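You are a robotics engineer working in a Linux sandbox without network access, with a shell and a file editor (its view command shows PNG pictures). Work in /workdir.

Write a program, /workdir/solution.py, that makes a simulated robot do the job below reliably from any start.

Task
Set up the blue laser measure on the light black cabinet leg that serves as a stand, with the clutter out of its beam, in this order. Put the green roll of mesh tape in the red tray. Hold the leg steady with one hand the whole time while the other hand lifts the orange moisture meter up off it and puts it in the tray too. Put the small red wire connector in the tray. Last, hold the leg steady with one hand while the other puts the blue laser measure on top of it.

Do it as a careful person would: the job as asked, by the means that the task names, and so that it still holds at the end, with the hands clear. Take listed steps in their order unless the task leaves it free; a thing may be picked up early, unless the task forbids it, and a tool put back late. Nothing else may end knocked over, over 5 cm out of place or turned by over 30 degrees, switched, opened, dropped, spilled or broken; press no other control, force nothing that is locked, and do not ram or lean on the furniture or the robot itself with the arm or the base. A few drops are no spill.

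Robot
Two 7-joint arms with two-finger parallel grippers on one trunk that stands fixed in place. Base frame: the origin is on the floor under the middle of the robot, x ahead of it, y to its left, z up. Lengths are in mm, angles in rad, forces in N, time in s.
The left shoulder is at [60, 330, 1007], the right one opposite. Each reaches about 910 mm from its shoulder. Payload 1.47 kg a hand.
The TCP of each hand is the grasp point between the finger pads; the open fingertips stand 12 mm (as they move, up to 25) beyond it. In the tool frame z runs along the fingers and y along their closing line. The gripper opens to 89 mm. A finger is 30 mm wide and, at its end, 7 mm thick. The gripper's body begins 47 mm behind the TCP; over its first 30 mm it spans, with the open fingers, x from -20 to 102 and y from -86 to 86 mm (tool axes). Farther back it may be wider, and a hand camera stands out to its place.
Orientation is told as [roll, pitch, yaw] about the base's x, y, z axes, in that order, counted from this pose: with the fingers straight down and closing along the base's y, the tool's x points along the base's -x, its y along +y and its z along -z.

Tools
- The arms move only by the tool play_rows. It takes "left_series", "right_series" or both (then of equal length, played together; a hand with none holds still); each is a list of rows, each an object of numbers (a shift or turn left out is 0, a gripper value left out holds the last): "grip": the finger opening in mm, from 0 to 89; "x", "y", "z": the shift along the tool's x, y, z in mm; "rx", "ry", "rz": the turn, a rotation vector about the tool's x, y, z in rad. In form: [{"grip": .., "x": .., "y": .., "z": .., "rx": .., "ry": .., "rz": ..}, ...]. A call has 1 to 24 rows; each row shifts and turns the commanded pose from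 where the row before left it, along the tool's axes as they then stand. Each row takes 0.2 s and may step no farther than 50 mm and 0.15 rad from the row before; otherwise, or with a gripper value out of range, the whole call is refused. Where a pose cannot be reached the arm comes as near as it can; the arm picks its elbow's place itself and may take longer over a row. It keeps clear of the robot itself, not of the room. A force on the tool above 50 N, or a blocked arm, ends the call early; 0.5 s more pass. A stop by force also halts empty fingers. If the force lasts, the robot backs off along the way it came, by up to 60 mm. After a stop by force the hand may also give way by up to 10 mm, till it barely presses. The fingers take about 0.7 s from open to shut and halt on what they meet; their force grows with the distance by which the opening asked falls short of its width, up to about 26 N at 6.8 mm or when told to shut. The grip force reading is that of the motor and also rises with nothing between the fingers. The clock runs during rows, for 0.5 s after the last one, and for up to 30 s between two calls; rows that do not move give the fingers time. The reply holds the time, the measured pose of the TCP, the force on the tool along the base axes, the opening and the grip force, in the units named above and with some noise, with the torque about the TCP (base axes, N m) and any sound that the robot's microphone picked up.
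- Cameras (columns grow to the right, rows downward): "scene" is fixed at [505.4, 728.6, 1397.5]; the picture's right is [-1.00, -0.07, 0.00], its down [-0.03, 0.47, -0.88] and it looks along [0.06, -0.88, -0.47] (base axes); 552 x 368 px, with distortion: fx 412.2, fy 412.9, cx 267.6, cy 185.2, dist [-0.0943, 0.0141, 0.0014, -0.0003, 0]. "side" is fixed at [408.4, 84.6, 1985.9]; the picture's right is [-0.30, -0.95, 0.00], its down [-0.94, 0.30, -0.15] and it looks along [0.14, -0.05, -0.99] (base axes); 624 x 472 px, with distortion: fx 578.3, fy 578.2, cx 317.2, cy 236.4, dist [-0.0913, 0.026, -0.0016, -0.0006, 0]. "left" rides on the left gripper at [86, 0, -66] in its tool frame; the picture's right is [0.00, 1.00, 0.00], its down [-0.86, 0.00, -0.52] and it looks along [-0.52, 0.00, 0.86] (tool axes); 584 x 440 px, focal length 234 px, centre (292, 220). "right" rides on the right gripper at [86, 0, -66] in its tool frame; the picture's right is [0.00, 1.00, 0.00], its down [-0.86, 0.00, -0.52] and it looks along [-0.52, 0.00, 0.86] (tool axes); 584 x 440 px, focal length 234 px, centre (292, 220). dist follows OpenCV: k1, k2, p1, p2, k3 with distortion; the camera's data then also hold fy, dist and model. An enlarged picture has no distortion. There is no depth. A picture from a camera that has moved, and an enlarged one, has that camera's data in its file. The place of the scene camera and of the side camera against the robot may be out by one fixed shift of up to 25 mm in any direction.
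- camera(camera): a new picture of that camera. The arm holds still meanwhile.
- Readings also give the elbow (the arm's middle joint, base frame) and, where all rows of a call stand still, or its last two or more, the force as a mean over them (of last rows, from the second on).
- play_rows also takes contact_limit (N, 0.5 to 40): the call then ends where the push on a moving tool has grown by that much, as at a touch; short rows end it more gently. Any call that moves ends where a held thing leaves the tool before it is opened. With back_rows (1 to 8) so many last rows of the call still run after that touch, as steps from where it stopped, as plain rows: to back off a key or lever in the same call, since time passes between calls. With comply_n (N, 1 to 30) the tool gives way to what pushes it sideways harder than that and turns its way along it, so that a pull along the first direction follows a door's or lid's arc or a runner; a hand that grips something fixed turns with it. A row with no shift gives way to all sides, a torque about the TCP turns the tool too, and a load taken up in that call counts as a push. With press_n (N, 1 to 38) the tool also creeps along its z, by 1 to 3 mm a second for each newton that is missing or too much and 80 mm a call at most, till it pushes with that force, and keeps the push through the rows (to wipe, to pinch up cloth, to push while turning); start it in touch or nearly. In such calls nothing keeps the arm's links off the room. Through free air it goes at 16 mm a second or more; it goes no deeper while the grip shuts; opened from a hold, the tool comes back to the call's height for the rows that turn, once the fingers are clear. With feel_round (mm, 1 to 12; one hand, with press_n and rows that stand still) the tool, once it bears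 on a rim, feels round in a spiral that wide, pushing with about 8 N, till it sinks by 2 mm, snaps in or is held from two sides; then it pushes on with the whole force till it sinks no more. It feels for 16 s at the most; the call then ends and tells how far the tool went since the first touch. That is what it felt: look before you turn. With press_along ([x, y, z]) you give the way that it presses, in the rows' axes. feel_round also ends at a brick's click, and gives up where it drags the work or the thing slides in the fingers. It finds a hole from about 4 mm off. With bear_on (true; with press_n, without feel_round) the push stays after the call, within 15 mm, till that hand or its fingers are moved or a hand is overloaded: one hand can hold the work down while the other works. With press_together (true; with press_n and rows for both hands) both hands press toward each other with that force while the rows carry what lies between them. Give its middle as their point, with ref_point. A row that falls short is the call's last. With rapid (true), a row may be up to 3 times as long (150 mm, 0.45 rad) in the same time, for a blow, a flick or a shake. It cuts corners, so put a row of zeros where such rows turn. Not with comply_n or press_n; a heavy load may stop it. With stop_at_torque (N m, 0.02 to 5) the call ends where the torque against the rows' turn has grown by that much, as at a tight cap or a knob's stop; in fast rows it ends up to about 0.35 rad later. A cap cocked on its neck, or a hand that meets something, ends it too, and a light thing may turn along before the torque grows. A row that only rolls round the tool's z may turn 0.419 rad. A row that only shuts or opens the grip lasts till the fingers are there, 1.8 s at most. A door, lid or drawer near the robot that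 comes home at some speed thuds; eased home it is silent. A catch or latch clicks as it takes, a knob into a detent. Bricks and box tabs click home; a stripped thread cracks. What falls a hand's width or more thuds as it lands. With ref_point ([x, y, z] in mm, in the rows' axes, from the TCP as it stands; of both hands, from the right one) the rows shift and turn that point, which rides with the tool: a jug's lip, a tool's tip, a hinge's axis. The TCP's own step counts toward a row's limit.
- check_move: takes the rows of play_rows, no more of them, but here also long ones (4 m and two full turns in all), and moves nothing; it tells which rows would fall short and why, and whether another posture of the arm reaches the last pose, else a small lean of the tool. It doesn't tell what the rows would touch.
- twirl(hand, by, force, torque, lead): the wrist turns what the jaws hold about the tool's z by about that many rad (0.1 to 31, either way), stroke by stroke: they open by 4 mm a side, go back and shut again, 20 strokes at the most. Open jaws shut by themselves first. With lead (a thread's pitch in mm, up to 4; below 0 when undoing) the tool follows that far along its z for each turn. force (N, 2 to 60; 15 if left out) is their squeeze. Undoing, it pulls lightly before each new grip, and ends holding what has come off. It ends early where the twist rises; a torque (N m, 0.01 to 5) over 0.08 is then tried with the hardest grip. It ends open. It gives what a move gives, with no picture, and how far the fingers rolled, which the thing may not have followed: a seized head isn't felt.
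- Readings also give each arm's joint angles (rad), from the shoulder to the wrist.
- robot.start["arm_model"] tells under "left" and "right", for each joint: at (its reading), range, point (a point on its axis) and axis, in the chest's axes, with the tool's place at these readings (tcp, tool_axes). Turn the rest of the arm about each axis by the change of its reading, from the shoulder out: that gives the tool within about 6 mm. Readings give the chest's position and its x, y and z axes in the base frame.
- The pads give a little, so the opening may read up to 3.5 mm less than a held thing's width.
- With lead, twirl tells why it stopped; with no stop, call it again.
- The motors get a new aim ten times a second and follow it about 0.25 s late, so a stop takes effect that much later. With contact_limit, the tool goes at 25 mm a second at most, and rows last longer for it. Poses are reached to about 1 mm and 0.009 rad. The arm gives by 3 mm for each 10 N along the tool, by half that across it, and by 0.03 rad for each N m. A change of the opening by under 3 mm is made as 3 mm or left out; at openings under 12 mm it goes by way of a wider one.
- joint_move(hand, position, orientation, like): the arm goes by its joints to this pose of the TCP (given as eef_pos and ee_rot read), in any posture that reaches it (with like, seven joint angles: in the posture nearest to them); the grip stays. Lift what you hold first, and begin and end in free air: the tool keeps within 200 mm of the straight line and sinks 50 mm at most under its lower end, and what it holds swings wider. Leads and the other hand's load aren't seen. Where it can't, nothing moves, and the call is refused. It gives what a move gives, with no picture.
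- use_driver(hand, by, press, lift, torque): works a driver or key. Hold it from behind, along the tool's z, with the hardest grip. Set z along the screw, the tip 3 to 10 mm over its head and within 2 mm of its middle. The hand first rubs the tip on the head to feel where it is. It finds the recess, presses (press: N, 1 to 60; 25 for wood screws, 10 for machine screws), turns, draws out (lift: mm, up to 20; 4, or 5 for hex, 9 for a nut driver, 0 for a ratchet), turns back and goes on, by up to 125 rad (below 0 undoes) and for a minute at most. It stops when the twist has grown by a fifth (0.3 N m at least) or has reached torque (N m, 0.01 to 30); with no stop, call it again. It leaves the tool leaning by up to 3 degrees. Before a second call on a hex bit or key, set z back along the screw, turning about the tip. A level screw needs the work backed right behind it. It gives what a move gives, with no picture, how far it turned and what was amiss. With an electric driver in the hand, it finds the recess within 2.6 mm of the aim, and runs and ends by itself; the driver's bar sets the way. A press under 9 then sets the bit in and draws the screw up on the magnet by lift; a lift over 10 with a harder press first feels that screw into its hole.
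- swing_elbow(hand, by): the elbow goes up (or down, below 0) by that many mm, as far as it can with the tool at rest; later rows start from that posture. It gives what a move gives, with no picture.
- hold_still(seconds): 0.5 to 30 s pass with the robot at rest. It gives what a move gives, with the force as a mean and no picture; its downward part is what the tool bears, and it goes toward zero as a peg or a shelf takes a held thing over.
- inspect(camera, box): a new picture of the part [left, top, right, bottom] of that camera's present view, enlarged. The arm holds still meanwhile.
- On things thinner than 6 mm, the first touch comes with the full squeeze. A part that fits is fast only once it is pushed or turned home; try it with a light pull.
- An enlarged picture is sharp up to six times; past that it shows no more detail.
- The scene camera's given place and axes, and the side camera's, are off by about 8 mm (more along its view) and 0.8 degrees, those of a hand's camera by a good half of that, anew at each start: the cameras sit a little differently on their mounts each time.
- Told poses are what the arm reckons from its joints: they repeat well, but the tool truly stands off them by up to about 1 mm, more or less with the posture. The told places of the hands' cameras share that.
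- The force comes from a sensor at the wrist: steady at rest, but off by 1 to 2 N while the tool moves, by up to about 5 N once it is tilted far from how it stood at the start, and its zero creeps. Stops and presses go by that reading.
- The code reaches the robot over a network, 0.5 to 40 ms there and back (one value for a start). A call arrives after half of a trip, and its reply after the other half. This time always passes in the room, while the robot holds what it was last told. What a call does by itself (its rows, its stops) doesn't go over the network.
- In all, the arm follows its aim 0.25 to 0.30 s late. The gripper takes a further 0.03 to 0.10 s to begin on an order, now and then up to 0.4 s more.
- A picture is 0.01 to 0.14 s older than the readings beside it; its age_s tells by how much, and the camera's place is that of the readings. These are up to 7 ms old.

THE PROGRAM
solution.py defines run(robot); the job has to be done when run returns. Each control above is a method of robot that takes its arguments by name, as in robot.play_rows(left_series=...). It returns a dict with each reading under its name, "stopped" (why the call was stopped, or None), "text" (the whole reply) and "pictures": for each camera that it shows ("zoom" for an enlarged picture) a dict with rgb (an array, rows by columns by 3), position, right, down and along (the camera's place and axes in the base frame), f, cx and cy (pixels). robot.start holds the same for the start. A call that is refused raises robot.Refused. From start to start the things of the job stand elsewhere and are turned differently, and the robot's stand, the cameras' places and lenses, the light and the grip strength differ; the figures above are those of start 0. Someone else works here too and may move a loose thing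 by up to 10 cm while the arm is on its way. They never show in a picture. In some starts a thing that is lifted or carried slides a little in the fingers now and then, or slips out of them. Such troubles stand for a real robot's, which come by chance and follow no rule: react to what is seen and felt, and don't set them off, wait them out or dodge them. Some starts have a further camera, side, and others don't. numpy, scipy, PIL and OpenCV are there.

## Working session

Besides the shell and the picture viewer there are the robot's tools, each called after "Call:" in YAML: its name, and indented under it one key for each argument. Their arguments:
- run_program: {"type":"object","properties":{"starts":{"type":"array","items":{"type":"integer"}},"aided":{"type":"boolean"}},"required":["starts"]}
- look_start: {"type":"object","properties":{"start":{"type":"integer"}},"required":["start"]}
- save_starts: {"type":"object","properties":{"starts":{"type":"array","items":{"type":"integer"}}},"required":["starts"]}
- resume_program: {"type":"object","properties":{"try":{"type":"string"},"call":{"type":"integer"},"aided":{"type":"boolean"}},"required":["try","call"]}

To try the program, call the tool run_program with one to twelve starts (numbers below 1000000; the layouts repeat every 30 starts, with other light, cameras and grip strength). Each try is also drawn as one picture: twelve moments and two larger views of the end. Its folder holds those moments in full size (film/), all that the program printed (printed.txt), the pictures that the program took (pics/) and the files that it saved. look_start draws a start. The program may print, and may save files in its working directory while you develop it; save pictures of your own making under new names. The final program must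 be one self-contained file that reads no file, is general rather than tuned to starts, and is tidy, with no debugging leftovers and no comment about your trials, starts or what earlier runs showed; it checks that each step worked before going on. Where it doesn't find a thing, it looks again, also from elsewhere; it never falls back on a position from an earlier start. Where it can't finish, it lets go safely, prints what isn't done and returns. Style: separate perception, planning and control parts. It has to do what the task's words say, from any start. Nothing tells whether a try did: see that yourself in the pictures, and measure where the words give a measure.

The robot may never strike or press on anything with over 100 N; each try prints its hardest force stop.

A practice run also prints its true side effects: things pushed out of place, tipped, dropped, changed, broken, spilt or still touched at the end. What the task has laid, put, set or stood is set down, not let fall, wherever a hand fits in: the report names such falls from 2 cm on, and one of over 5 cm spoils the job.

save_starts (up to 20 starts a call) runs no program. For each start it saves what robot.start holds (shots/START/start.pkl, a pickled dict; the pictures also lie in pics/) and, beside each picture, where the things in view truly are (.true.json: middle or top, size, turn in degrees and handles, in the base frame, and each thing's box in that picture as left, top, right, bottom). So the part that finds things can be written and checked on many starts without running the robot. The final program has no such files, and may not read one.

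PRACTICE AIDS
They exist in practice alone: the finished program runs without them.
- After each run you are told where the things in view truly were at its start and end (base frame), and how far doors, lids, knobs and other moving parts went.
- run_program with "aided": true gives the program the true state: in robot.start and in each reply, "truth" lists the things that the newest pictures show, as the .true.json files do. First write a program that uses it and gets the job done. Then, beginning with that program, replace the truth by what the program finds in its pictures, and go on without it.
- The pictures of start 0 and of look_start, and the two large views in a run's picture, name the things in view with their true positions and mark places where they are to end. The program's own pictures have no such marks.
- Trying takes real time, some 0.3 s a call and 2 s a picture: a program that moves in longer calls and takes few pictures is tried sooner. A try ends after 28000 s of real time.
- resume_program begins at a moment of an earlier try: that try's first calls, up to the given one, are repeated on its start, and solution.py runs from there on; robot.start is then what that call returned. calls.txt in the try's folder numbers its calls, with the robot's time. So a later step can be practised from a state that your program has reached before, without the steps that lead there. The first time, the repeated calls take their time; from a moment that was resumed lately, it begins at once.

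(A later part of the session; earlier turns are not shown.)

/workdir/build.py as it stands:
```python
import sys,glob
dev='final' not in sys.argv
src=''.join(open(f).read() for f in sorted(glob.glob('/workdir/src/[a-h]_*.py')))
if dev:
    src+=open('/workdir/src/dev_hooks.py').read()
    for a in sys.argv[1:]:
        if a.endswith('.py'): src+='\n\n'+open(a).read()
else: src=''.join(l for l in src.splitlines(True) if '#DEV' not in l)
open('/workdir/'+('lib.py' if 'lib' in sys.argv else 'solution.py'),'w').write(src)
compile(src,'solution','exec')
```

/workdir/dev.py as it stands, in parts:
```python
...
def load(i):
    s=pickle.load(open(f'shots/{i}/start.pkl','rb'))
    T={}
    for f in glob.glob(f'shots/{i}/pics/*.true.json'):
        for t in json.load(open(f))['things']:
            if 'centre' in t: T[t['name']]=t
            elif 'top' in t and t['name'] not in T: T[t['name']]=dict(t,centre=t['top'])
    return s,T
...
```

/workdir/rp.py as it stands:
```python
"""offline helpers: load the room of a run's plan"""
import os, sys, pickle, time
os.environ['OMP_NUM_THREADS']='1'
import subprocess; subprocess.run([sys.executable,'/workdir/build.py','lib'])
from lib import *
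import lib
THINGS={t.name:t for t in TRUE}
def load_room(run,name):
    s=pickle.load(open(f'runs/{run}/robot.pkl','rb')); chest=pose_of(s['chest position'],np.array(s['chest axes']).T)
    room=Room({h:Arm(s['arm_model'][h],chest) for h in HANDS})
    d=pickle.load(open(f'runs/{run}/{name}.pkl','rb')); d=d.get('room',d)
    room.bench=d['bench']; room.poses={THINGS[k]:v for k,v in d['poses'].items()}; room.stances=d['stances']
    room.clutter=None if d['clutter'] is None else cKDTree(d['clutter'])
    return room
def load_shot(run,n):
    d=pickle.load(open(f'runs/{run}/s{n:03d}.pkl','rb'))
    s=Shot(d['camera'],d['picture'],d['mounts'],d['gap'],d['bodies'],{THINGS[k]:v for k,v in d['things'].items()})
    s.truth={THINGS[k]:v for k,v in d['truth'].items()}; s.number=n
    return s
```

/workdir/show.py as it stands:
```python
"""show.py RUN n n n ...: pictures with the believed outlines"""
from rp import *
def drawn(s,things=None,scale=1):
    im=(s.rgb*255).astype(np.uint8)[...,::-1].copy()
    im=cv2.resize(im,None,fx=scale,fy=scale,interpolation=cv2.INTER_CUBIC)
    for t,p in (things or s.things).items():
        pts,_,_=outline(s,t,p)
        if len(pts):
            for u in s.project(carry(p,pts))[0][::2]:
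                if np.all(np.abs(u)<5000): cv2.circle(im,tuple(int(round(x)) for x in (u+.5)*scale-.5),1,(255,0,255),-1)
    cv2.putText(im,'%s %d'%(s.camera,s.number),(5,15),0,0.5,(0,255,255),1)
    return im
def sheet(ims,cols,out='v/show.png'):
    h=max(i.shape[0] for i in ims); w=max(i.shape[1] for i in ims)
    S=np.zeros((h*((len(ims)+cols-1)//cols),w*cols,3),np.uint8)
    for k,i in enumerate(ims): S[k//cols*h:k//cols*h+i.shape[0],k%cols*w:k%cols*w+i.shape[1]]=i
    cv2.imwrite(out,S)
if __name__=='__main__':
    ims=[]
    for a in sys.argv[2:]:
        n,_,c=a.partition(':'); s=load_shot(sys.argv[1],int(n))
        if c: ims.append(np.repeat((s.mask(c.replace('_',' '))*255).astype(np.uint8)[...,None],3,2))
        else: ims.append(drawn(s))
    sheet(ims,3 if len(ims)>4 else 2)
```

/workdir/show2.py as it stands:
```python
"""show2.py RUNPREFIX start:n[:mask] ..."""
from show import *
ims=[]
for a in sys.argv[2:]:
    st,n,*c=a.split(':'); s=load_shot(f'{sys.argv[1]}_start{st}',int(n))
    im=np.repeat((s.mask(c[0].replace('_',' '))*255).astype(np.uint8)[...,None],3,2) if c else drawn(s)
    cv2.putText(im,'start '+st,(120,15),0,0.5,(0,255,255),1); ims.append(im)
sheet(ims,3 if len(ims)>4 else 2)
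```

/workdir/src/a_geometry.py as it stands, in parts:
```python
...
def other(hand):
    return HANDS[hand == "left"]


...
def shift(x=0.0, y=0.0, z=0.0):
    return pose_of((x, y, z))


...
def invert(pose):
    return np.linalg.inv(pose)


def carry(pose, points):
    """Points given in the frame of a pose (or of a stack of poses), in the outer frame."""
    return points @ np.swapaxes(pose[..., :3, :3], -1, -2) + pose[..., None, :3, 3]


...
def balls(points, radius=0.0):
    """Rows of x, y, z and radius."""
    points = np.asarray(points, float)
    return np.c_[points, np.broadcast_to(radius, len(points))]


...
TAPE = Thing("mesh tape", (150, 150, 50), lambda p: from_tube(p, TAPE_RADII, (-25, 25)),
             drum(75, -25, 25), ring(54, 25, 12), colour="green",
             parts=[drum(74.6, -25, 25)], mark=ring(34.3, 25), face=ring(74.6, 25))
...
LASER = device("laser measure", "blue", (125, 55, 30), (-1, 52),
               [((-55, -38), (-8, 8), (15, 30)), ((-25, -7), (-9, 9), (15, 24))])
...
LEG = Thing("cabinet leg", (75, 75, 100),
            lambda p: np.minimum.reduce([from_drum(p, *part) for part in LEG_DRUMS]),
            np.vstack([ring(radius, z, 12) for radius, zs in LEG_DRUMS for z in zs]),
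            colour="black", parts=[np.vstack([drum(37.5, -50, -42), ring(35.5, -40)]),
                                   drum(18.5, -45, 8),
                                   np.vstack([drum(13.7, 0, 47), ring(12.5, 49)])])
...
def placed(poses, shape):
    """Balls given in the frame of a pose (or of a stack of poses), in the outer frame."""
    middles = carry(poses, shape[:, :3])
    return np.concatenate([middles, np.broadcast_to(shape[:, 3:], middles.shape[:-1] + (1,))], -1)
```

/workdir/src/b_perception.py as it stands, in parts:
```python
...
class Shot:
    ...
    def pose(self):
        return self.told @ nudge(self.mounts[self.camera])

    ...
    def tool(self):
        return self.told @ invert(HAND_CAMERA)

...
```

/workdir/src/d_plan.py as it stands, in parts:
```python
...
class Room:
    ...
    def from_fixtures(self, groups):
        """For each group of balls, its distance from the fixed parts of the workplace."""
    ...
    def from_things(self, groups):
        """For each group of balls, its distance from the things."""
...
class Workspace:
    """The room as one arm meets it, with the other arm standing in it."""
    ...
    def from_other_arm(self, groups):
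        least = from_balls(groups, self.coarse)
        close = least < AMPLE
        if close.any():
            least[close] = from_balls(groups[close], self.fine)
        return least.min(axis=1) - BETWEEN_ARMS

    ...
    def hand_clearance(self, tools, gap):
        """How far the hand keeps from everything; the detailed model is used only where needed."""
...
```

```bash
cd /workdir && for s in 0 20 25; do echo "== $s"; grep -n -B12 -A2 "met something" runs/020_start$s/trace.txt | grep -v "  fit " | cut -c1-230 | head -24; done
```

```text
== 0
261-277.5|  88 delivery 0.61 short 0 cl 7.33 [ 706.3   71.3 1005. ]
262-279.9|  88   > l play_ 9 [ 730.6  214.  1110.3] F [ 0.4 -0.2 -1. ] g 55.20   
263-281.6|  88   > l play_ 6 [ 716.9  143.5 1109.6] F [ 0.   0.1 -0.7] g 55.20   
264-283.4|  88   > l play_ 6 [ 701.7   72.3 1109.8] F [ 0.2  0.1 -0.8] g 55.20   
265-283.4|  88 in hand laser measure 0.99 0.59 1 [ 0.1 -0.1 -2.8] [0. 1. 0.] s55 err [-1.3 -0.6  0.1]
268-284.1|  88   > l play_ 1 [ 703.    71.7 1109.2] F [ 0.3  0.  -1. ] g 55.20   
269-286.0|  88   > l play_ 15 [ 702.9   71.8 1089.2] F [ 1.1 -0.2 -0.4] g 55.20  stopped in row 7 (left hand): the force on the tool changed by as much as was asked; the commanded pose now li 
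270-286.0|  88 set down True [ 0.3 -0.4 59.2]
271-287.2|  88   > l play_ 3 [ 702.3   72.  1109.9] F [-0.1 -0.4 -1.4] g 55.20   
272:287.2|  88 SETBACK the laser measure met something on the way down
273-287.2|  88 in hand laser measure 1.00 0.58 1 [ 0.  -0.1 -0.1] [-0.   0.1 -0.1] s56 err [-1.2 -1.   0. ]
--
313-318.2|  90 delivery 1.05 short 0 cl 4.78 [ 706.3   71.3 1005. ]
314-320.7|  90   > l play_ 9 [ 754.4  210.1 1102.3] F [ 0.1 -0.3 -0.7] g 54.80   
315-322.4|  90   > l play_ 6 [ 737.   133.1 1102.6] F [ 0.7 -0.3 -0.9] g 54.80   
316-324.4|  90   > l play_ 6 [ 719.3   56.1 1102.1] F [ 0.7 -0.2 -0.3] g 54.80   
317-324.4|  90 in hand laser measure 0.84 0.42 1 [-2.1  0.2 -4.7] [-0.1  1.2 -0.5] s65 err [-2.8  2.2 -2.2]
321-325.3|  90   > l play_ 1 [ 720.7   54.3 1101.6] F [ 0.6  0.7 -0.1] g 54.80   
322-327.0|  90   > l play_ 15 [ 720.7   53.9 1085.4] F [ 0.7  0.1 -0.5] g 54.80  stopped in row 6 (left hand): the force on the tool changed by as much as was asked; the commanded pose now li 
323-327.0|  90 set down True [ 0.1 -0.  61.1]
324-328.2|  90   > l play_ 3 [ 720.6   53.4 1102.2] F [ 0.7 -0.1 -0.2] g 54.80   
325:328.2|  90 SETBACK the laser measure met something on the way down
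326-328.2|  90 in hand laser measure 0.82 0.42 1 [ 0.4 -0.   0.6] [ 0.  -0.4 -0. ] s66 err [-2.5  2.5 -1. ]
--
== 20
260-299.4| 118 delivery 0.99 short 0 cl 3.80 [ 612.6  -47.7 1005. ]
261-302.1| 118   > l play_ 10 [ 626.4  113.7 1109.7] F [ 0.  -0.3 -1.8] g 54.80   
262-304.4| 118   > l play_ 9 [ 613.5   34.8 1110. ] F [-0.3 -0.2 -1.5] g 54.80   
263-306.8| 118   > l play_ 9 [ 598.5  -42.6 1109.7] F [-0.2 -0.2 -1.2] g 54.80   
264-306.8| 118 in hand laser measure 0.92 0.67 1 [-0.2  0.  -0. ] [-0.1 -0.4  0.1] s58 err [-1.1  0.7 -0.6]
268-307.7| 118   > l play_ 1 [ 598.4  -42.6 1109.7] F [-0.2 -0.2 -1.1] g 54.80   
269-309.4| 118   > l play_ 17 [ 599.5  -42.5 1092.2] F [ 0.3 -0.5 -0.6] g 54.80  stopped in row 6 (left hand): the force on the tool changed by as much as was asked; the commanded pose now li 
270-309.4| 118 set down True [ 0.3  0.2 72.7]
271-310.6| 118   > l play_ 3 [ 599.1  -42.7 1109.7] F [-0.1 -0.3 -1.5] g 54.80   
272:310.6| 118 SETBACK the laser measure met something on the way down
273-310.6| 118 in hand laser measure 0.92 0.68 1 [-0.  0. -0.] [-0.  0.  0.] s59 err [-1.1  0.6 -0.3]
--
314-346.9| 120 delivery 1.20 short 0 cl 2.10 [ 612.6  -47.7 1005. ]
315-349.6| 120   > l play_ 10 [ 633.6  125.8 1107.7] F [-0.3  0.1 -1.6] g 54.80   
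316-352.4| 120   > l play_ 11 [ 622.4   39.2 1109. ] F [-0.2  0.  -1.2] g 54.80   
317-355.3| 120   > l play_ 11 [ 611.7  -47.8 1108.8] F [-0.2 -0.3 -1.1] g 54.80   
318-355.3| 120 in hand laser measure 0.90 0.66 1 [-0.7 -0.1 -0.5] [-0.1 -0.5 -0. ] s68 err [-1.5  1.  -0.3]
322-356.2| 120   > l play_ 1 [ 612.3  -46.8 1108.4] F [-0.1 -0.2 -1.4] g 54.80   
323-358.0| 120   > l play_ 17 [ 612.1  -46.6 1091.2] F [-0.4  0.1  0. ] g 54.80  stopped in row 6 (left hand): the force on the tool changed by as much as was asked; the commanded pose now li 
324-358.0| 120 set down True [-0.3  0.7 72.3]
325-359.2| 120   > l play_ 3 [ 612.2  -47.2 1107.3] F [-0.1 -0.3 -1.8] g 54.80   
326:359.2| 120 SETBACK the laser measure met something on the way down
327-359.2| 120 in hand laser measure 0.90 0.66 1 [-0.1 -0.  -0.1] [-0.  0. -0.] s69 err [-1.5  1.8 -0.3]
--
== 25
333-326.9|  58 in hand laser measure 0.96 0.79 1 [ 0.6 -0.2  0.1] [ 0.3 -0.7 -0.2] s70 err [ 0.5 -0.3 -1.3]
335-326.9|  58 delivery 0.97 short 0 cl 16.43 [ 756.7  100.  1005. ]
336-329.3|  58   > r play_ 9 [ 610.5  187.7 1106.9] F [ 0.3 -0.3 -2.2] g 55.20   
337-331.3|  58   > r play_ 7 [ 598.6   73.8 1105.5] F [ 0.4  0.3 -1.5] g 55.20   
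338-333.5|  58   > r play_ 8 [ 729.5   68.6 1105.8] F [ 0.  -0.2 -1.9] g 55.20   
339-333.5|  58 in hand laser measure 0.94 0.66 1 [0.1 0.1 0.1] [-0.2 -0.1  0. ] s71 err [-0.1 -0.6 -0.6]
341-334.3|  58   > r play_ 1 [ 729.8   67.6 1106. ] F [-0.1 -0.1 -2.3] g 55.20   
342-336.6|  58   > r play_ 17 [ 730.5   67.1 1073.2] F [ 0.9 -0.6 -1.9] g 55.20  stopped in row 9 (right hand): the force on the tool changed by as much as was asked; the commanded pose now l 
343-336.6|  58 set down True [ 0.6 -0.9 53.8]
344-338.2|  58   > r play_ 5 [ 729.2   68.8 1106. ] F [-0.1  0.1 -2. ] g 55.20   
345:338.2|  58 SETBACK the laser measure met something on the way down
346-338.2|  58 in hand laser measure 0.94 0.65 1 [-0.  0.  0.] [-0.1 -0.  -0.1] s72 err [-0.5  0.1 -1.4]
--
383-375.6|  60 gripped laser measure 54.70 55
384-376.7|  60   > r play_ 3 [614.2 216.1 929.5] F [-0.1  0.2 -2.3] g 54.70   
385-376.7|  60 in hand laser measure 1.00 0.52 1 [ 0.9 -0.  -0.1] [ 0.2 -0.1  0. ] s80 err [-0.3  0.4 -1.6]
386-376.7|  60 delivery 0.86 short 0 cl 11.47 [ 756.7  100.  1005. ]
387-379.4|  60   > r play_ 10 [ 581.9  192.1 1107.4] F [ 0.3  0.2 -1.8] g 54.70   
388-382.1|  60   > r play_ 7 [ 665.   139.5 1106.8] F [-0.3  0.3 -2.1] g 54.70   
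389-384.1|  60   > r play_ 7 [ 746.4   87.9 1106.9] F [-0.4  0.  -1.9] g 54.70   
390-384.1|  61 in hand laser measure 1.00 0.41 1 [-0.1  0.   0.2] [-0.1  0.5 -0.3] s81 err [ 0.   0.  -1.6]
391-384.9|  61   > r play_ 1 [ 746.8   89.1 1106.7] F [ 0.2  0.  -2.2] g 54.70   
392-387.7|  61   > r play_ 17 [ 747.3   88.4 1063.1] F [ 0.4 -0.6 -1.7] g 54.70  stopped in row 11 (right hand): the force on the tool changed by as much as was asked; the commanded pose now  
393-387.7|  61 set down True [ 0.4  0.1 43. ]
```

```bash
cd /workdir && grep -h "set down" runs/0{1[5-9],20}_start*/trace.txt | awk -F'[][]' '{split($2,a," "); z=a[3]; b=(z>12)?"high":(z>6?"mid":"low"); c[b]++} END{for(k in c) print k,c[k]}'; for s in 3 16 23 28 29 14 13 22; do echo "== $s"; grep -B4 "set down" runs/020_start$s/trace.txt | tail -5 | cut -c1-150; done; ls runs/020_start25 | head -20; head -3 runs/020_start25/calls.txt; grep -n "^.*33[3-6]\.[0-9]" runs/020_start25/calls.txt | cut -c1-200
```

```text
high 28
low 111
mid 1
== 3
281.2|  82 in hand laser measure 0.95 0.74 1 [ 0.1  0.1 -0.2] [0.4 0.9 0.3] s56 err [-0.1 -0.1  0.1]
282.0|  82   > l play_ 1 [ 636.9  180.2 1033.3] F [ 0.3 -0.8 -1.8] g 54.80   
282.9|  82   > l play_ 2 [ 637.2  180.1 1025.5] F [ 0.4 -0.3 -1.3] g 54.80   
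285.0|  82   > l play_ 8 [ 636.9  179.6 1019.3] F [ 0.2 -0.7  0.3] g 54.80  stopped in row 8 (left hand): the force on the tool changed by as much as 
285.0|  82 set down True [-0.1 -0.4 -0.2]
== 16
275.0|  56 in hand laser measure 0.94 0.75 1 [ 0.1 -0.  -0.9] [-0.1  1.7 -0.1] s57 err [-0.8  1.  -2.1]
275.8|  57   > l play_ 1 [ 663.9  171.  1034.3] F [-0.5  0.1 -1.6] g 55.30   
276.7|  57   > l play_ 2 [ 664.1  171.2 1028.6] F [-0.3 -0.2 -1.6] g 55.30   
279.0|  57   > l play_ 8 [ 664.2  171.5 1021.6] F [-0.5 -0.1 -0.3] g 55.30  stopped in row 8 (left hand): the force on the tool changed by as much as 
279.0|  57 set down True [ 0.1  0.1 -1.3]
== 23
258.3|  44       fit meter l56 [498.5  77.7 908. ] -127 up 1 sup 0.70 view 0.56 moved 0.14 err [-0.   0.7 -0. ]
259.1|  44   > l play_ 1 [ 720.3  233.5 1033.9] F [-0.3  0.4 -1.3] g 55.00   
260.1|  44   > l play_ 2 [ 720.3  233.3 1026.8] F [ 0.   0.2 -1.4] g 55.00   
261.9|  44   > l play_ 8 [ 720.8  233.  1020.5] F [-0.7  0.5  0.3] g 55.00  stopped in row 6 (left hand): the force on the tool changed by as much as 
261.9|  44 set down True [ 0.6 -0.   0.2]
== 28
368.8|  87 in hand laser measure 1.00 0.37 1 [-0.1 -0.   0.3] [ 0.4  0.1 -0.1] s68 err [-1.4  2.6 -2.8]
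369.6|  87   > r play_ 1 [ 372.   450.8 1041.9] F [-0.4 -1.3 -1.5] g 55.10   
370.6|  87   > r play_ 2 [ 370.7  449.9 1032.5] F [-0.4 -1.2 -1.9] g 55.10   
372.8|  87   > r play_ 7 [ 371.5  450.9 1025.1] F [-0.4 -1.4  0.4] g 55.10  stopped in row 7 (right hand): the force on the tool changed by as much as
372.8|  87 set down True [-0.1  0.6 -2.1]
== 29
366.0|  89       fit meter r75 [508.5  69.5 908. ] 144 up 1 sup 0.95 view 0.19 moved 0.77 err [-0.6  0.8 -0. ]
366.9|  89   > r play_ 1 [ 521.2  183.6 1033.3] F [ 1.8 -1.3 -1.3] g 54.80   
367.8|  89   > r play_ 2 [ 520.8  184.3 1026.8] F [ 1.8 -1.  -1.1] g 54.80   
370.0|  89   > r play_ 9 [ 521.   184.9 1019.8] F [ 1.8 -1.1  0.5] g 54.80  stopped in row 8 (right hand): the force on the tool changed by as much as
370.0|  89 set down True [ 0.1  0.8 -0. ]
== 14
280.4|  49       fit meter l62 [ 543.2 -106.6  908. ] 142 up 1 sup 0.98 view 0.72 moved 2.09 err [-0.8 -1.1 -0. ]
281.2|  49   > l play_ 1 [ 703.   122.9 1029.1] F [ 0.2 -0.2 -1.5] g 54.80   stops so far: 5, the hardest at 72 N
282.2|  49   > l play_ 2 [ 702.1  122.7 1022.3] F [ 0.1 -0.5 -1.7] g 54.80   stops so far: 5, the hardest at 72 N
283.6|  49   > l play_ 8 [ 702.9  122.4 1020.1] F [ 0.3 -0.2  0.2] g 54.80  stopped in row 4 (left hand): the force on the tool changed by as much as 
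283.6|  49 set down True [ 0.6 -0.   4.1]
== 13
299.6|  37       fit meter l75 [ 486.1 -215.6  908. ] -142 up 1 sup 0.85 view 0.75 moved 0.83 err [ 0.2 -0.2 -0. ]
300.3|  37   > l play_ 1 [ 607.2   19.6 1058.9] F [ 0.7  0.  -1.7] g 30.10   
301.2|  37   > l play_ 2 [ 608.5   20.2 1050.8] F [ 0.7 -0.1 -1.7] g 30.10   
303.3|  37   > l play_ 8 [ 607.7   19.1 1044.2] F [ 0.4  0.  -1.4] g 30.10  stopped in row 8 (left hand): the force on the tool changed by as much as 
303.3|  37 set down True [ 0.1 -0.7 -0.7]
== 22
375.0|  53   > l play_ 4 [679.7 259.8 942.5] F [ 0.3 -0.4 -0.5] g 55.10   
375.0|  53 in hand laser measure 1.00 0.81 1 [ 0.  0. -0.] [-0.  0. -0.] s92 err [-0.8 -1.  -0.2]
375.9|  53   > l play_ 1 [680.7 259.3 942.1] F [ 0.2 -0.7 -0.9] g 55.10   
377.2|  53   > l play_ 4 [679.6 259.2 930.6] F [ 0.4 -0.4  1. ] g 55.10  stopped in row 4 (left hand): the force on the tool changed by as much as was
377.2|  53 set down True [-0.1 -0.2 14. ]
calls.txt
film
film.png
p01.pkl
p02.pkl
p03.pkl
p04.pkl
p05.pkl
p06.pkl
p07.pkl
p08.pkl
p09.pkl
p10.pkl
p11.pkl
p12.pkl
pics
printed.txt
robot.pkl
s001.pkl
s002.pkl
1 4.7 s joint_move
2 8.1 s joint_move
3 8.1 s camera
199:199 333.5 s play_rows
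200:200 333.5 s camera
201:201 334.3 s play_rows
202:202 336.6 s play_rows
```

```bash
cd /workdir && cat > q8.py <<'E'
from rp import *
for run,s,hand in (('020_start25','s071','right'),('020_start0','s055','left'),('020_start20','s058','left')):
    room=load_room(run,s); d=pickle.load(open(f'runs/{run}/{s}.pkl','rb'))
    sp=Workspace(room,hand); pose=d['things']['laser measure']; tool=sp.arm.tool(sp.joints)
    print(run,pose[:3,3],room.poses[LEG][:3,3], 'holder tool',room.arms[other(hand)].tool(room.stances[other(hand)][0])[:3,3])
    for z in range(0,90,8):
        P=(shift(z=-z)@pose)[None]; g=placed(P,balls(LASER.skin))
        print(z,'fix %.1f things %.1f arm %.1f'%(room.from_fixtures(g)[0],room.from_things(g)[0],sp.from_other_arm(g)[0]),'hand %.1f'%sp.hand_clearance((shift(z=-z)@tool)[None],55)[0])
E
python q8.py
```

```text
020_start25 [ 756.5  100.5 1091.1] [756.7 100.  940. ] holder tool [756.7 112.  935. ]
0 fix 25.0 things 25.0 arm 3.2 hand 25.0
8 fix 25.0 things 25.0 arm -2.8 hand 25.0
16 fix 25.0 things 25.0 arm -2.3 hand 25.0
24 fix 25.0 things 25.0 arm -4.3 hand 25.0
32 fix 25.0 things 25.0 arm -4.9 hand 25.0
40 fix 25.0 things 25.0 arm -3.6 hand 25.0
48 fix 25.0 things 25.0 arm -4.2 hand 25.0
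56 fix 25.0 things 25.0 arm -4.8 hand 25.0
64 fix 25.0 things 25.0 arm -4.6 hand 25.0
72 fix 25.0 things 19.3 arm -2.4 hand 25.0
80 fix 25.0 things 14.5 arm -3.6 hand 23.9
88 fix 25.0 things 13.1 arm 2.0 hand 19.2
020_start0 [ 705.8   71.5 1087.6] [706.3  71.3 940. ] holder tool [694.5  75.2 940.8]
0 fix 25.0 things 25.0 arm 5.1 hand 10.4
8 fix 25.0 things 25.0 arm -1.4 hand 12.6
16 fix 25.0 things 25.0 arm -6.6 hand 14.1
24 fix 25.0 things 25.0 arm -8.8 hand 16.6
32 fix 25.0 things 25.0 arm -6.8 hand 20.3
40 fix 25.0 things 25.0 arm -3.0 hand 21.3
48 fix 25.0 things 25.0 arm -7.6 hand 22.8
56 fix 25.0 things 25.0 arm -8.9 hand 20.1
64 fix 25.0 things 23.0 arm -5.9 hand 18.7
72 fix 25.0 things 17.1 arm -4.3 hand 16.4
80 fix 25.0 things 13.6 arm 0.6 hand 9.4
88 fix 25.0 things 13.4 arm -1.2 hand 3.4
020_start20 [ 612.   -47.7 1095.2] [612.6 -47.7 940. ] holder tool [618.7 -57.5 931. ]
0 fix 25.0 things 25.0 arm 5.3 hand 23.7
8 fix 25.0 things 25.0 arm -1.4 hand 22.7
16 fix 25.0 things 25.0 arm -5.6 hand 18.9
24 fix 25.0 things 25.0 arm -12.2 hand 15.0
32 fix 25.0 things 25.0 arm -15.4 hand 9.0
40 fix 25.0 things 25.0 arm -11.7 hand 5.0
48 fix 25.0 things 25.0 arm -7.3 hand 4.6
56 fix 25.0 things 25.0 arm -13.4 hand 6.4
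64 fix 25.0 things 25.0 arm -15.0 hand 8.5
72 fix 25.0 things 22.4 arm -10.1 hand 9.9
80 fix 25.0 things 16.7 arm -4.7 hand 11.2
88 fix 25.0 things 13.4 arm 0.1 hand 12.9
```

```bash
cd /workdir && grep -n -A22 "===== mesh" runs/020_start14/trace.txt | cut -c1-260; grep -n "SETBACK\|PLAN" runs/020_start14/trace.txt | cut -c1-200 | head -30
```

```text
25: 30.9|  20 ===== mesh tape
26- 30.9|  20       fit tray s11,s12 [ 487.6 -160.8  920. ] 44 up 1 sup 0.84 view 1.00 moved 0.18 
27- 30.9|  20       fit meter s11,s12 [ 662.5   44.6 1004. ] -135 up 1 sup 0.81 view 1.00 moved 0.31 err [ 0.1  0.3 -0. ]
28- 30.9|  20       fit tape s11,s12 [ 722.8 -412.6  915. ] 0 up 1 sup 0.61 view 1.00 moved 0.16 err [-1.2 -1.6 -1. ]
29- 30.9|  20       fit measure s11,s12 [691.3 204.1 905. ] -49 up 1 sup 0.79 view 1.00 moved 1.38 err [-0.7  0.1 -0. ]
30- 30.9|  20       fit leg s11,s12 [662.5  43.6 940. ] -0 up 1 sup 0.70 view 0.81 moved 0.91 err [-0.5 -1.4  0. ]
31- 30.9|  20       fit connector s11,s12 [621.8 -57.8 903. ] 0 up 1 sup 0.85 view 1.00 moved 0.67 err [-1.2 -0.8 -0. ]
32- 30.9|  22 PLAN 1 r 2.0(g0.6 t0 x53 o28|d1.4 sh0 cl3) None
33- 51.9|  22   > r play_ 1 [ 221.5 -534.2 1056.4] F [-0.1 -0.2 -0.4] g 72.00   
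34- 53.4|  22   > r joint 0 [ 460.3 -449.7 1094.5] F [ 0.  -0.2 -0.2] g 72.00  dq 0.01  
35- 55.1|  22   > r joint 0 [ 696.5 -366.4 1013.3] F [-0.3 -0.1 -0.4] g 72.00  dq 0.01  
36- 55.1|  22       fit tray r13 [ 486.5 -157.1  920. ] 44 up 1 sup 1.00 view 0.24 moved 3.73 err [-2.5  2.9 -0. ]
37- 55.1|  22       fit tape r13 [ 723.6 -411.5  915. ] -0 up 1 sup 0.86 view 0.89 moved 1.26 err [-0.4 -0.5 -1. ]
38- 57.5|  22   > r play_ 6 [ 697.1 -366.4  968.2] F [-0.2 -0.5  0.1] g 72.00   
39- 57.5|  22       fit tape r14 [ 723.5 -411.8  915. ] -0 up 1 sup 0.89 view 0.83 moved 0.33 err [-0.5 -0.8 -1. ]
40- 59.9|  22   > r play_ 6 [ 697.3 -365.6  923.2] F [-0.1 -0.3  0.1] g 72.00   
41- 59.9|  22       fit tape r15 [ 723.3 -411.6  915. ] -0 up 1 sup 0.91 view 0.51 moved 0.30 err [-0.7 -0.6 -1. ]
42- 62.7|  22   > r play_ 9 [ 697.4 -365.9  924.3] F [-0.3 -0.5  1.5] g 44.80   
43- 62.7|  22 gripped mesh tape 44.80 44
44- 63.5|  22   > r play_ 1 [ 697.3 -365.9  924.6] F [ 4.4 -0.7 -1.4] g 44.80   
45- 65.1|  22   > r play_ 7 [ 689.5 -370.6  925.3] F [ 1.4 -2.4 -0.7] g 45.20  stopped in row 6 (right hand): the force on the tool passed its limit at 53 N (the readings are from after the stops so far: 1, the hardest at 53 N
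46- 65.1|  22 SETBACK the right hand was stopped: stopped in row 6 (right hand): the force on the tool passed its limit at 53 N (the readings are from after the stop); the commanded pose is now the measured one
47- 65.1|  23 in hand mesh tape 0.81 0.45 1 [ 0.6 -0.1  1.4] [ 0.8 -0.6  0.2] s16 err [-0.1 -0.1 -0. ]
32: 30.9|  22 PLAN 1 r 2.0(g0.6 t0 x53 o28|d1.4 sh0 cl3) None
46: 65.1|  22 SETBACK the right hand was stopped: stopped in row 6 (right hand): the force on the tool passed its limit at 53 N (the readings are from after the stop); the commanded pose is now the me
50: 67.0|  23 SETBACK the right hand was stopped: stopped in row 4 (right hand): the force on the tool passed its limit at 66 N (the readings are from after the stop); the commanded pose is now the me
54: 68.9|  24 SETBACK the right hand was stopped: stopped in row 4 (right hand): the force on the tool passed its limit at 72 N (the readings are from after the stop); the commanded pose is now the me
58: 70.3|  24 SETBACK the right hand was stopped: stopped in row 4 (right hand): the force on the tool passed its limit at 71 N (the readings are from after the stop); the commanded pose is now the me
62: 71.8|  24 SETBACK the right hand was stopped: stopped in row 4 (right hand): the force on the tool passed its limit at 60 N (the readings are from after the stop); the commanded pose is now the me
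86: 90.2|  26 PLAN 2 r 2.0(g0.7 t12 x53 o28|d1.4 sh0 cl2) None
129:127.8|  32 PLAN 3 r 3.9(g1.1 t24 x38 o28|d1.5 sh0 cl2) hold 0.8 spare 28 slope 11
211:192.9|  45 PLAN 4 l 3.1(g0.8 t0 x19 o28|d2.2 sh0 cl4) None
253:242.7|  48 PLAN 5 l 3.1(g1.1 t43 x34 o28|d0.6 sh0 cl13) hold 0.8 spare 14 slope 11
```

```bash
cd /workdir && awk '/===== laser/{p=1} p' runs/020_start22/trace.txt | grep -v "fit meter\|fit tape\|fit tray" | cut -c1-170 | head -90
```

```text
233.7|  40 ===== laser measure
233.7|  40       fit measure s50,s51 [794.8 325.9 905. ] -48 up 1 sup 0.82 view 1.00 moved 0.21 err [ 0.8  2.9 -0. ]
233.7|  40       fit leg s50,s51 [740.7 109.3 940. ] -0 up 1 sup 0.94 view 1.00 moved 0.95 err [0.7 1.3 0. ]
233.7|  41 PLAN 6 l 4.1(g0.8 t24 x34 o28|d0.5 sh0 cl16) hold 1.2 spare 8 slope 19
235.6|  41   > r play_ 1 [ 221.3 -533.3 1056.7] F [ 0.3 -0.1  0. ] g 78.00   
238.3|  41   > r joint 0 [ 737.4   40.4 1018.5] F [-1.9 -1.6 -0.4] g 78.00  dq 0.02  
238.3|  41       fit measure r52 [793.6 326.  905. ] -49 up 1 sup 0.21 view 1.00 moved 1.13 err [-0.4  3.  -0. ]
238.3|  41       spot measure r52 none
238.3|  41       fit leg r52 [739.2 110.4 940. ] -0 up 1 sup 0.43 view 1.00 moved 1.05 err [-0.8  2.4  0. ]
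240.1|  41   > r play_ 4 [737.7  40.2 992. ] F [-1.5 -1.7  0. ] g 78.00   
240.1|  41       fit measure r53 [793.5 326.4 905. ] -49 up 1 sup 0.20 view 1.00 moved 1.36 err [-0.5  3.4 -0. ]
240.1|  41       spot measure r53 none
240.1|  41       fit leg r53 [739.1 110.1 940. ] -0 up 1 sup 0.61 view 1.00 moved 0.85 err [-0.9  2.1  0. ]
243.1|  41   > r play_ 8 [738.5  98.3 972.9] F [-1.7 -1.8  0.2] g 78.00   
243.1|  41       fit measure r54 [793.6 325.6 905. ] -49 up 1 sup 0.22 view 1.00 moved 1.22 err [-0.4  2.6 -0. ]
243.1|  41       spot measure r54 none
243.1|  41       fit leg r54 [739.3 110.3 940. ] -0 up 1 sup 0.79 view 1.00 moved 0.33 err [-0.7  2.3  0. ]
245.0|  41   > r play_ 4 [739.   98.1 942.6] F [-1.9 -1.7 -0.1] g 78.00   
245.0|  42       fit measure r55 [793.4 325.3 905. ] -49 up 1 sup 0.24 view 1.00 moved 1.54 err [-0.6  2.3 -0. ]
245.0|  42       spot measure r55 none
245.0|  42       fit leg r55 [739.1 109.6 940. ] -0 up 1 sup 0.73 view 1.00 moved 0.75 err [-0.9  1.6  0. ]
248.0|  42   > r play_ 9 [739.1  97.6 942.1] F [-1.4 -1.7  0. ] g 36.80   
249.0|  42   > l play_ 1 [ 221.2  533.8 1057. ] F [ 0.2 -0.7  0.4] g 82.40   
252.0|  42   > l joint 0 [ 749.1  376.5 1001.4] F [ 1.  -0.2 -0.1] g 82.40  dq 0.01  
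252.0|  42       fit measure l56 [794.1 324.4 905. ] -48 up 1 sup 0.96 view 1.00 moved 1.63 err [ 0.1  1.4 -0. ]
252.0|  42       fit leg l56 [741.5 108.2 940. ] -0 up 1 sup 1.00 view 0.91 moved 2.83 err [0.5 0.2 0. ]
255.1|  42   > l play_ 6 [762.4 359.9 961.7] F [ 0.9 -0.1  0.2] g 82.40   
255.1|  42       fit measure l57 [793.7 324.3 905. ] -48 up 1 sup 0.99 view 1.00 moved 0.42 err [-0.3  1.3 -0. ]
255.1|  42       fit leg l57 [741.1 108.  940. ] -0 up 1 sup 1.00 view 0.76 moved 2.57 err [0.1 0.  0. ]
257.5|  42   > l play_ 6 [772.7 347.5 920. ] F [ 1.3 -0.1  0.3] g 82.40   
257.5|  42       fit measure l58 [793.4 324.1 905. ] -48 up 1 sup 0.95 view 1.00 moved 0.36 err [-0.6  1.1 -0. ]
260.9|  42   > l play_ 9 [772.7 347.5 920.2] F [0.9 0.  0. ] g 55.10   
260.9|  42 gripped laser measure 55.10 55
262.2|  42   > l play_ 3 [773.4 347.7 931.9] F [ 1.   0.  -1.5] g 55.10   
262.2|  42 in hand laser measure 0.95 0.96 1 [ 0.8  0.2 -0.9] [0.3 0.7 0. ] s59 err [-0.5  0.4 -0.4]
262.2|  42 delivery 0.81 short 0 cl 15.41 [ 739.1  109.6 1005. ]
264.8|  42   > l play_ 10 [ 733.5  352.4 1114.9] F [ 1.2  0.1 -1.8] g 55.10   
266.8|  42   > l play_ 7 [ 723.9  241.8 1115.1] F [ 1.2  0.1 -1.6] g 55.10   
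268.7|  42   > l play_ 7 [ 716.4  129.2 1114.8] F [ 1.2  0.1 -1.5] g 55.10   
268.7|  42 in hand laser measure 0.94 0.72 1 [ 0.1 -0.1 -0.1] [-0.3  0.8  0.1] s60 err [-0.7  0.4 -0. ]
269.5|  42   > l play_ 1 [ 714.9  129.4 1114.5] F [ 1.1  0.1 -1.5] g 55.10   
273.6|  42   > l play_ 18 [ 715.7  128.5 1027.6] F [ 1.2  0.1 -1.6] g 55.10   
275.8|  42   > l play_ 8 [ 715.5  129.5 1021.1] F [ 1.1  0.1 -0.8] g 55.10  stopped in row 8 (left hand): the force on the tool changed by as much as was asked; the comma
275.8|  42 set down True [ 0.3  0.  -0.5]
277.7|  42   > l play_ 6 [ 715.6  129.3 1020.6] F [1.3 0.  0.3] g 76.80   
280.0|  42   > l play_ 9 [ 694.6  147.3 1085.5] F [ 1.2 -0.1  0. ] g 76.80   
280.0|  42       fit measure l61 [ 740.2  109.7 1005. ] -40 up 1 sup 0.99 view 0.61 moved 1.18 err [ 0.2  0.7 -0. ]
282.2|  42   > l joint 0 [ 221.   533.7 1057.3] F [ 0.5 -0.5  0.2] g 76.80  dq 0.03  
283.2|  42   > l play_ 1 [ 221.2  533.7 1057.3] F [ 0.6 -0.5  0.3] g 88.70   
285.1|  42   > r play_ 6 [739.4  97.8 942.1] F [-1.4 -1.5  0.2] g 77.70   
287.0|  42   > r play_ 6 [738.9  98.  972.8] F [-1.8 -1.7  0. ] g 77.70   
289.3|  42   > r play_ 9 [736.8  40.  991.8] F [-1.4 -1.8 -0.2] g 77.70   
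291.1|  42   > r play_ 6 [ 738.1   40.2 1018. ] F [-1.4 -1.7 -0.5] g 77.70   
291.1|  42       fit leg r62 [740.3 113.  940. ] -0 up 1 sup 0.69 view 0.47 moved 3.61 err [-0.7  4.   0. ]
291.1|  42       fit measure r62 [ 739.9  110.5 1005. ] -41 up 1 sup 0.12 view 0.95 moved 0.88 err [ -27.1 -149.5   92. ]
291.1|  42       spot measure r62 none
294.0|  42   > r joint 0 [ 220.8 -533.8 1057.2] F [0.2 0.2 0.4] g 77.70  dq 0.02  
295.0|  42   > r play_ 1 [ 220.9 -533.8 1057.3] F [0.4 0.  0. ] g 88.40   
297.0|  42   > l joint 0 [ 668.1  132.5 1129.3] F [1.7 0.4 0.4] g 88.70  dq 0.14  
297.0|  42       spot measure l63 none
297.0|  43       spot measure l64 [750.4 251.8 945. ] 161 up 0 sup 0.79 view 0.74 moved 154.56 err [-16.6  -8.2  32. ]
297.0|  43       fit measure l64 [750.4 251.8 944.9] 161 up 0 sup 0.74 view 0.72 moved 0.14 err [-16.6  -8.2  31.9]
297.0|  43       fit leg s65,s66 [740.9 108.3 940. ] -0 up 1 sup 0.96 view 0.70 moved 2.23 err [-0.1 -0.7  0. ]
297.0|  43       fit measure s65,s66 [749.6 252.4 945. ] 161 up 0 sup 0.13 view 1.00 moved 1.03 err [-17.4  -7.6  32. ]
297.0|  44       spot measure s65,s66 none
299.9|  44   > l joint 0 [ 674.4  261.4 1068.6] F [1.5 0.5 0.5] g 88.70  dq 0.05  
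299.9|  44       spot measure l67 [767.4 262.5 905. ] -3 up -1 sup 0.84 view 1.00 moved 44.63 err [ 0.4  2.5 -8. ]
299.9|  44       fit leg l67 [741.3 108.4 940. ] -0 up 1 sup 0.83 view 1.00 moved 2.60 err [ 0.3 -0.6  0. ]
299.9|  44       fit measure l67 [767.4 262.5 905. ] -3 up -1 sup 0.84 view 1.00 moved 0.01 err [ 0.4  2.5 -8. ]
302.2|  44   > l joint 0 [ 221.1  533.6 1057.3] F [ 0.6 -0.3  0.5] g 88.70  dq 0.03  
302.2|  45 PLAN 7 none
302.2|  48 PLAN 8 l 22.3(g0.6 t12 x20 o28|d0.7 sh0 cl11) None
306.6|  48   > l play_ 1 [ 221.6  533.7 1057.4] F [ 0.6 -0.6  0.4] g 82.90   
308.9|  48   > l joint 0 [ 746.8  263.2 1013.2] F [ 1.1 -0.2  0.5] g 82.90  dq 0.02  
308.9|  48       fit leg l68 [740.6 107.9 940. ] -0 up 1 sup 0.96 view 0.96 moved 2.27 err [-0.4 -1.1  0. ]
308.9|  48       fit measure l68 [766.5 262.2 905. ] -3 up -1 sup 0.54 view 1.00 moved 0.89 err [-0.5  2.2 -8. ]
311.3|  48   > l play_ 6 [754.7 263.8 969.7] F [ 0.8 -0.2  0.6] g 82.90   
311.3|  48       fit leg l69 [740.6 108.2 940. ] -0 up 1 sup 0.92 view 0.55 moved 2.15 err [-0.4 -0.8  0. ]
311.3|  48       fit measure l69 [766.4 262.3 905. ] -3 up -1 sup 0.57 view 1.00 moved 0.09 err [-0.6  2.3 -8. ]
313.7|  48   > l play_ 6 [764.3 261.9 924.1] F [ 0.8 -0.2  0.5] g 82.90   
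313.7|  48       fit leg l70 [739.9 107.8 940. ] -0 up 1 sup 0.87 view 0.21 moved 2.00 err [-1.1 -1.2  0. ]
313.7|  48       fit measure l70 [765.2 262.6 905. ] -4 up -1 sup 0.52 view 1.00 moved 1.30 err [-1.8  2.6 -8. ]
316.5|  48   > l play_ 9 [764.4 261.6 924.6] F [ 1.  -0.3  0.6] g 55.10   
316.5|  48 gripped laser measure 55.10 55
317.6|  48   > l play_ 3 [764.  261.8 936.7] F [ 0.8 -0.3 -1.2] g 55.10   
317.6|  48 in hand laser measure 1.00 0.81 1 [-1.  -0.3 -8. ] [-0.  -7.8 -0.6] s71 err [-1.4  0.2  0. ]
317.6|  48       fit leg l71 [739.9 107.7 940. ] -0 up 1 sup 0.94 view 0.29 moved 2.09 err [-1.1 -1.3  0. ]
317.6|  48 delivery 1.20 short 0 cl 1.21 [682.5 220.1 905. ]
319.1|  48   > l play_ 4 [763.9 262.  949.9] F [ 0.9  0.  -1.2] g 55.10   
320.8|  48   > l play_ 6 [722.1 239.4 946.8] F [ 0.9 -0.2 -0.8] g 55.10   
```

```bash
cd /workdir && grep -c "slipped" runs/0{1[0-9],20}_start*/trace.txt | grep -v ":0"; ls -d runs/0{1[0-9],20}_start* | wc -l; awk '/===== laser/{p=1} p' runs/020_start13/trace.txt | grep -B7 -A8 slipped | grep -v "fit meter\|fit tape\|fit tray" | cut -c1-150
```

```text
runs/015_start1/trace.txt:1
runs/015_start7/trace.txt:1
runs/015_start9/trace.txt:2
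runs/020_start13/trace.txt:2
35
250.6|  34   > l play_ 9 [735.  132.9 918.8] F [0.3 0.4 0. ] g 54.70   
250.6|  34 gripped laser measure 54.70 55
251.7|  34   > l play_ 3 [734.5 133.  931.1] F [ 0.7  0.  -1.6] g 54.70   
251.7|  34 in hand laser measure 0.99 0.82 1 [ 0.7  0.1 -1. ] [0.  0.1 0.1] s60 err [-0.3  1.   0.3]
251.7|  34       fit leg l60 [618.5  17.5 940. ] -0 up 1 sup 0.80 view 0.24 moved 1.04 err [-1.5  0.5  0. ]
251.7|  34 delivery 0.76 short 0 cl 16.19 [ 619.5   17.6 1005. ]
254.0|  34   > l play_ 9 [ 701.2  147.5 1086.7] F [ 0.7  0.1 -0.2] g 0.00  stopped in row 8 (left hand): the held thing left the tool; the commanded p
254.0|  34 SETBACK the laser measure slipped out of the fingers
256.0|  34   > l joint 0 [ 639.9  159.9 1029.1] F [0.8 0.3 0. ] g 0.00  dq 0.02  
257.4|  34   > l play_ 1 [ 640.1  159.8 1029.4] F [ 1.1  0.4 -0.3] g 88.80   
257.4|  34       spot measure l61 [723.2 137.7 905. ] 144 up 1 sup 0.90 view 1.00 moved 10.22 err [ 0.2  0.7 -0. ]
257.4|  34       fit leg l61 [619.7  16.8 940. ] -0 up 1 sup 0.72 view 0.41 moved 0.76 err [-0.3 -0.2  0. ]
257.4|  35       fit measure l61 [723.2 137.7 905. ] 144 up 1 sup 0.91 view 1.00 moved 0.01 err [ 0.2  0.7 -0. ]
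259.7|  35   > l joint 0 [ 221.4  533.9 1057.1] F [ 0.5  0.2 -0.2] g 88.80  dq 0.03  
259.7|  35       fit leg s62,s63 [620.3  17.1 940. ] -0 up 1 sup 0.89 view 0.57 moved 0.94 err [ 0.3 -0.9  0. ]
--
270.9|  35   > l play_ 9 [721.1 138.6 917.6] F [ 0.5  0.2 -0.2] g 54.70   
270.9|  35 gripped laser measure 54.70 55
272.1|  35   > l play_ 3 [721.2 138.6 929.9] F [ 0.7  0.2 -1.9] g 54.70   
272.1|  35 in hand laser measure 0.99 0.87 1 [ 1.   0.1 -0.4] [ 0.  -0.5  0.2] s67 err [-0.8  1.3 -0.5]
272.1|  35       fit leg l67 [619.   17.6 940. ] -0 up 1 sup 0.91 view 0.23 moved 0.51 err [-1.   0.6  0. ]
272.1|  35 delivery 0.72 short 0 cl 14.38 [ 619.5   17.6 1005. ]
274.7|  35   > l play_ 9 [ 684.   154.6 1092.2] F [0.7 0.  0. ] g 0.00  stopped in row 9 (left hand): the held thing left the tool; the commanded pose
274.7|  35 SETBACK the laser measure slipped out of the fingers
276.6|  36   > l joint 0 [ 611.4  174.8 1029.5] F [ 1.6  0.3 -0.4] g 0.00  dq 0.04  
277.9|  36   > l play_ 1 [ 611.7  174.5 1029.6] F [ 1.   0.1 -0.1] g 88.80   
277.9|  36       spot measure l68 [617.  116.2 917.5] -26 up 0 sup 0.90 view 1.00 moved 78.46 err [-0.   1.2  0.5]
277.9|  36       fit leg l68 [620.5  17.1 940. ] -0 up 1 sup 0.76 view 0.55 moved 1.07 err [0.5 0.1 0. ]
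277.9|  36       fit measure l68 [617.  116.2 917.5] -26 up 0 sup 0.90 view 1.00 moved 0.01 err [-0.   1.2  0.5]
280.4|  36   > l joint 0 [ 221.1  533.9 1057.2] F [ 0.7  0.1 -0.2] g 88.80  dq 0.03  
280.4|  36       fit leg s69,s70 [620.4  18.1 940. ] -0 up 1 sup 0.93 view 0.53 moved 1.00 err [0.4 1.1 0. ]
```

```bash
cd /workdir && python show2.py 020 14:13 14:15 14:16 22:67 && python - <<'E'
from rp import *
room=load_room('020_start14','p01'); print(room.bench, carry(invert(room.bench),room.poses[TAPE][None,:3,3]))
sp=Workspace(room,'right'); g=placed(room.poses[TAPE][None],balls(TAPE.skin)); 
print(room.from_fixtures(placed((shift(z=37)@room.poses[TAPE])[None],balls(TAPE.skin))))
E
```

```text
[[  -0.7    0.7    0.   270.3]
 [  -0.7   -0.7    0.  -128.6]
 [   0.     0.     1.   890. ]
 [   0.     0.     0.     1. ]] [[-119.2  520.7   25. ]]
[-11.7]
```

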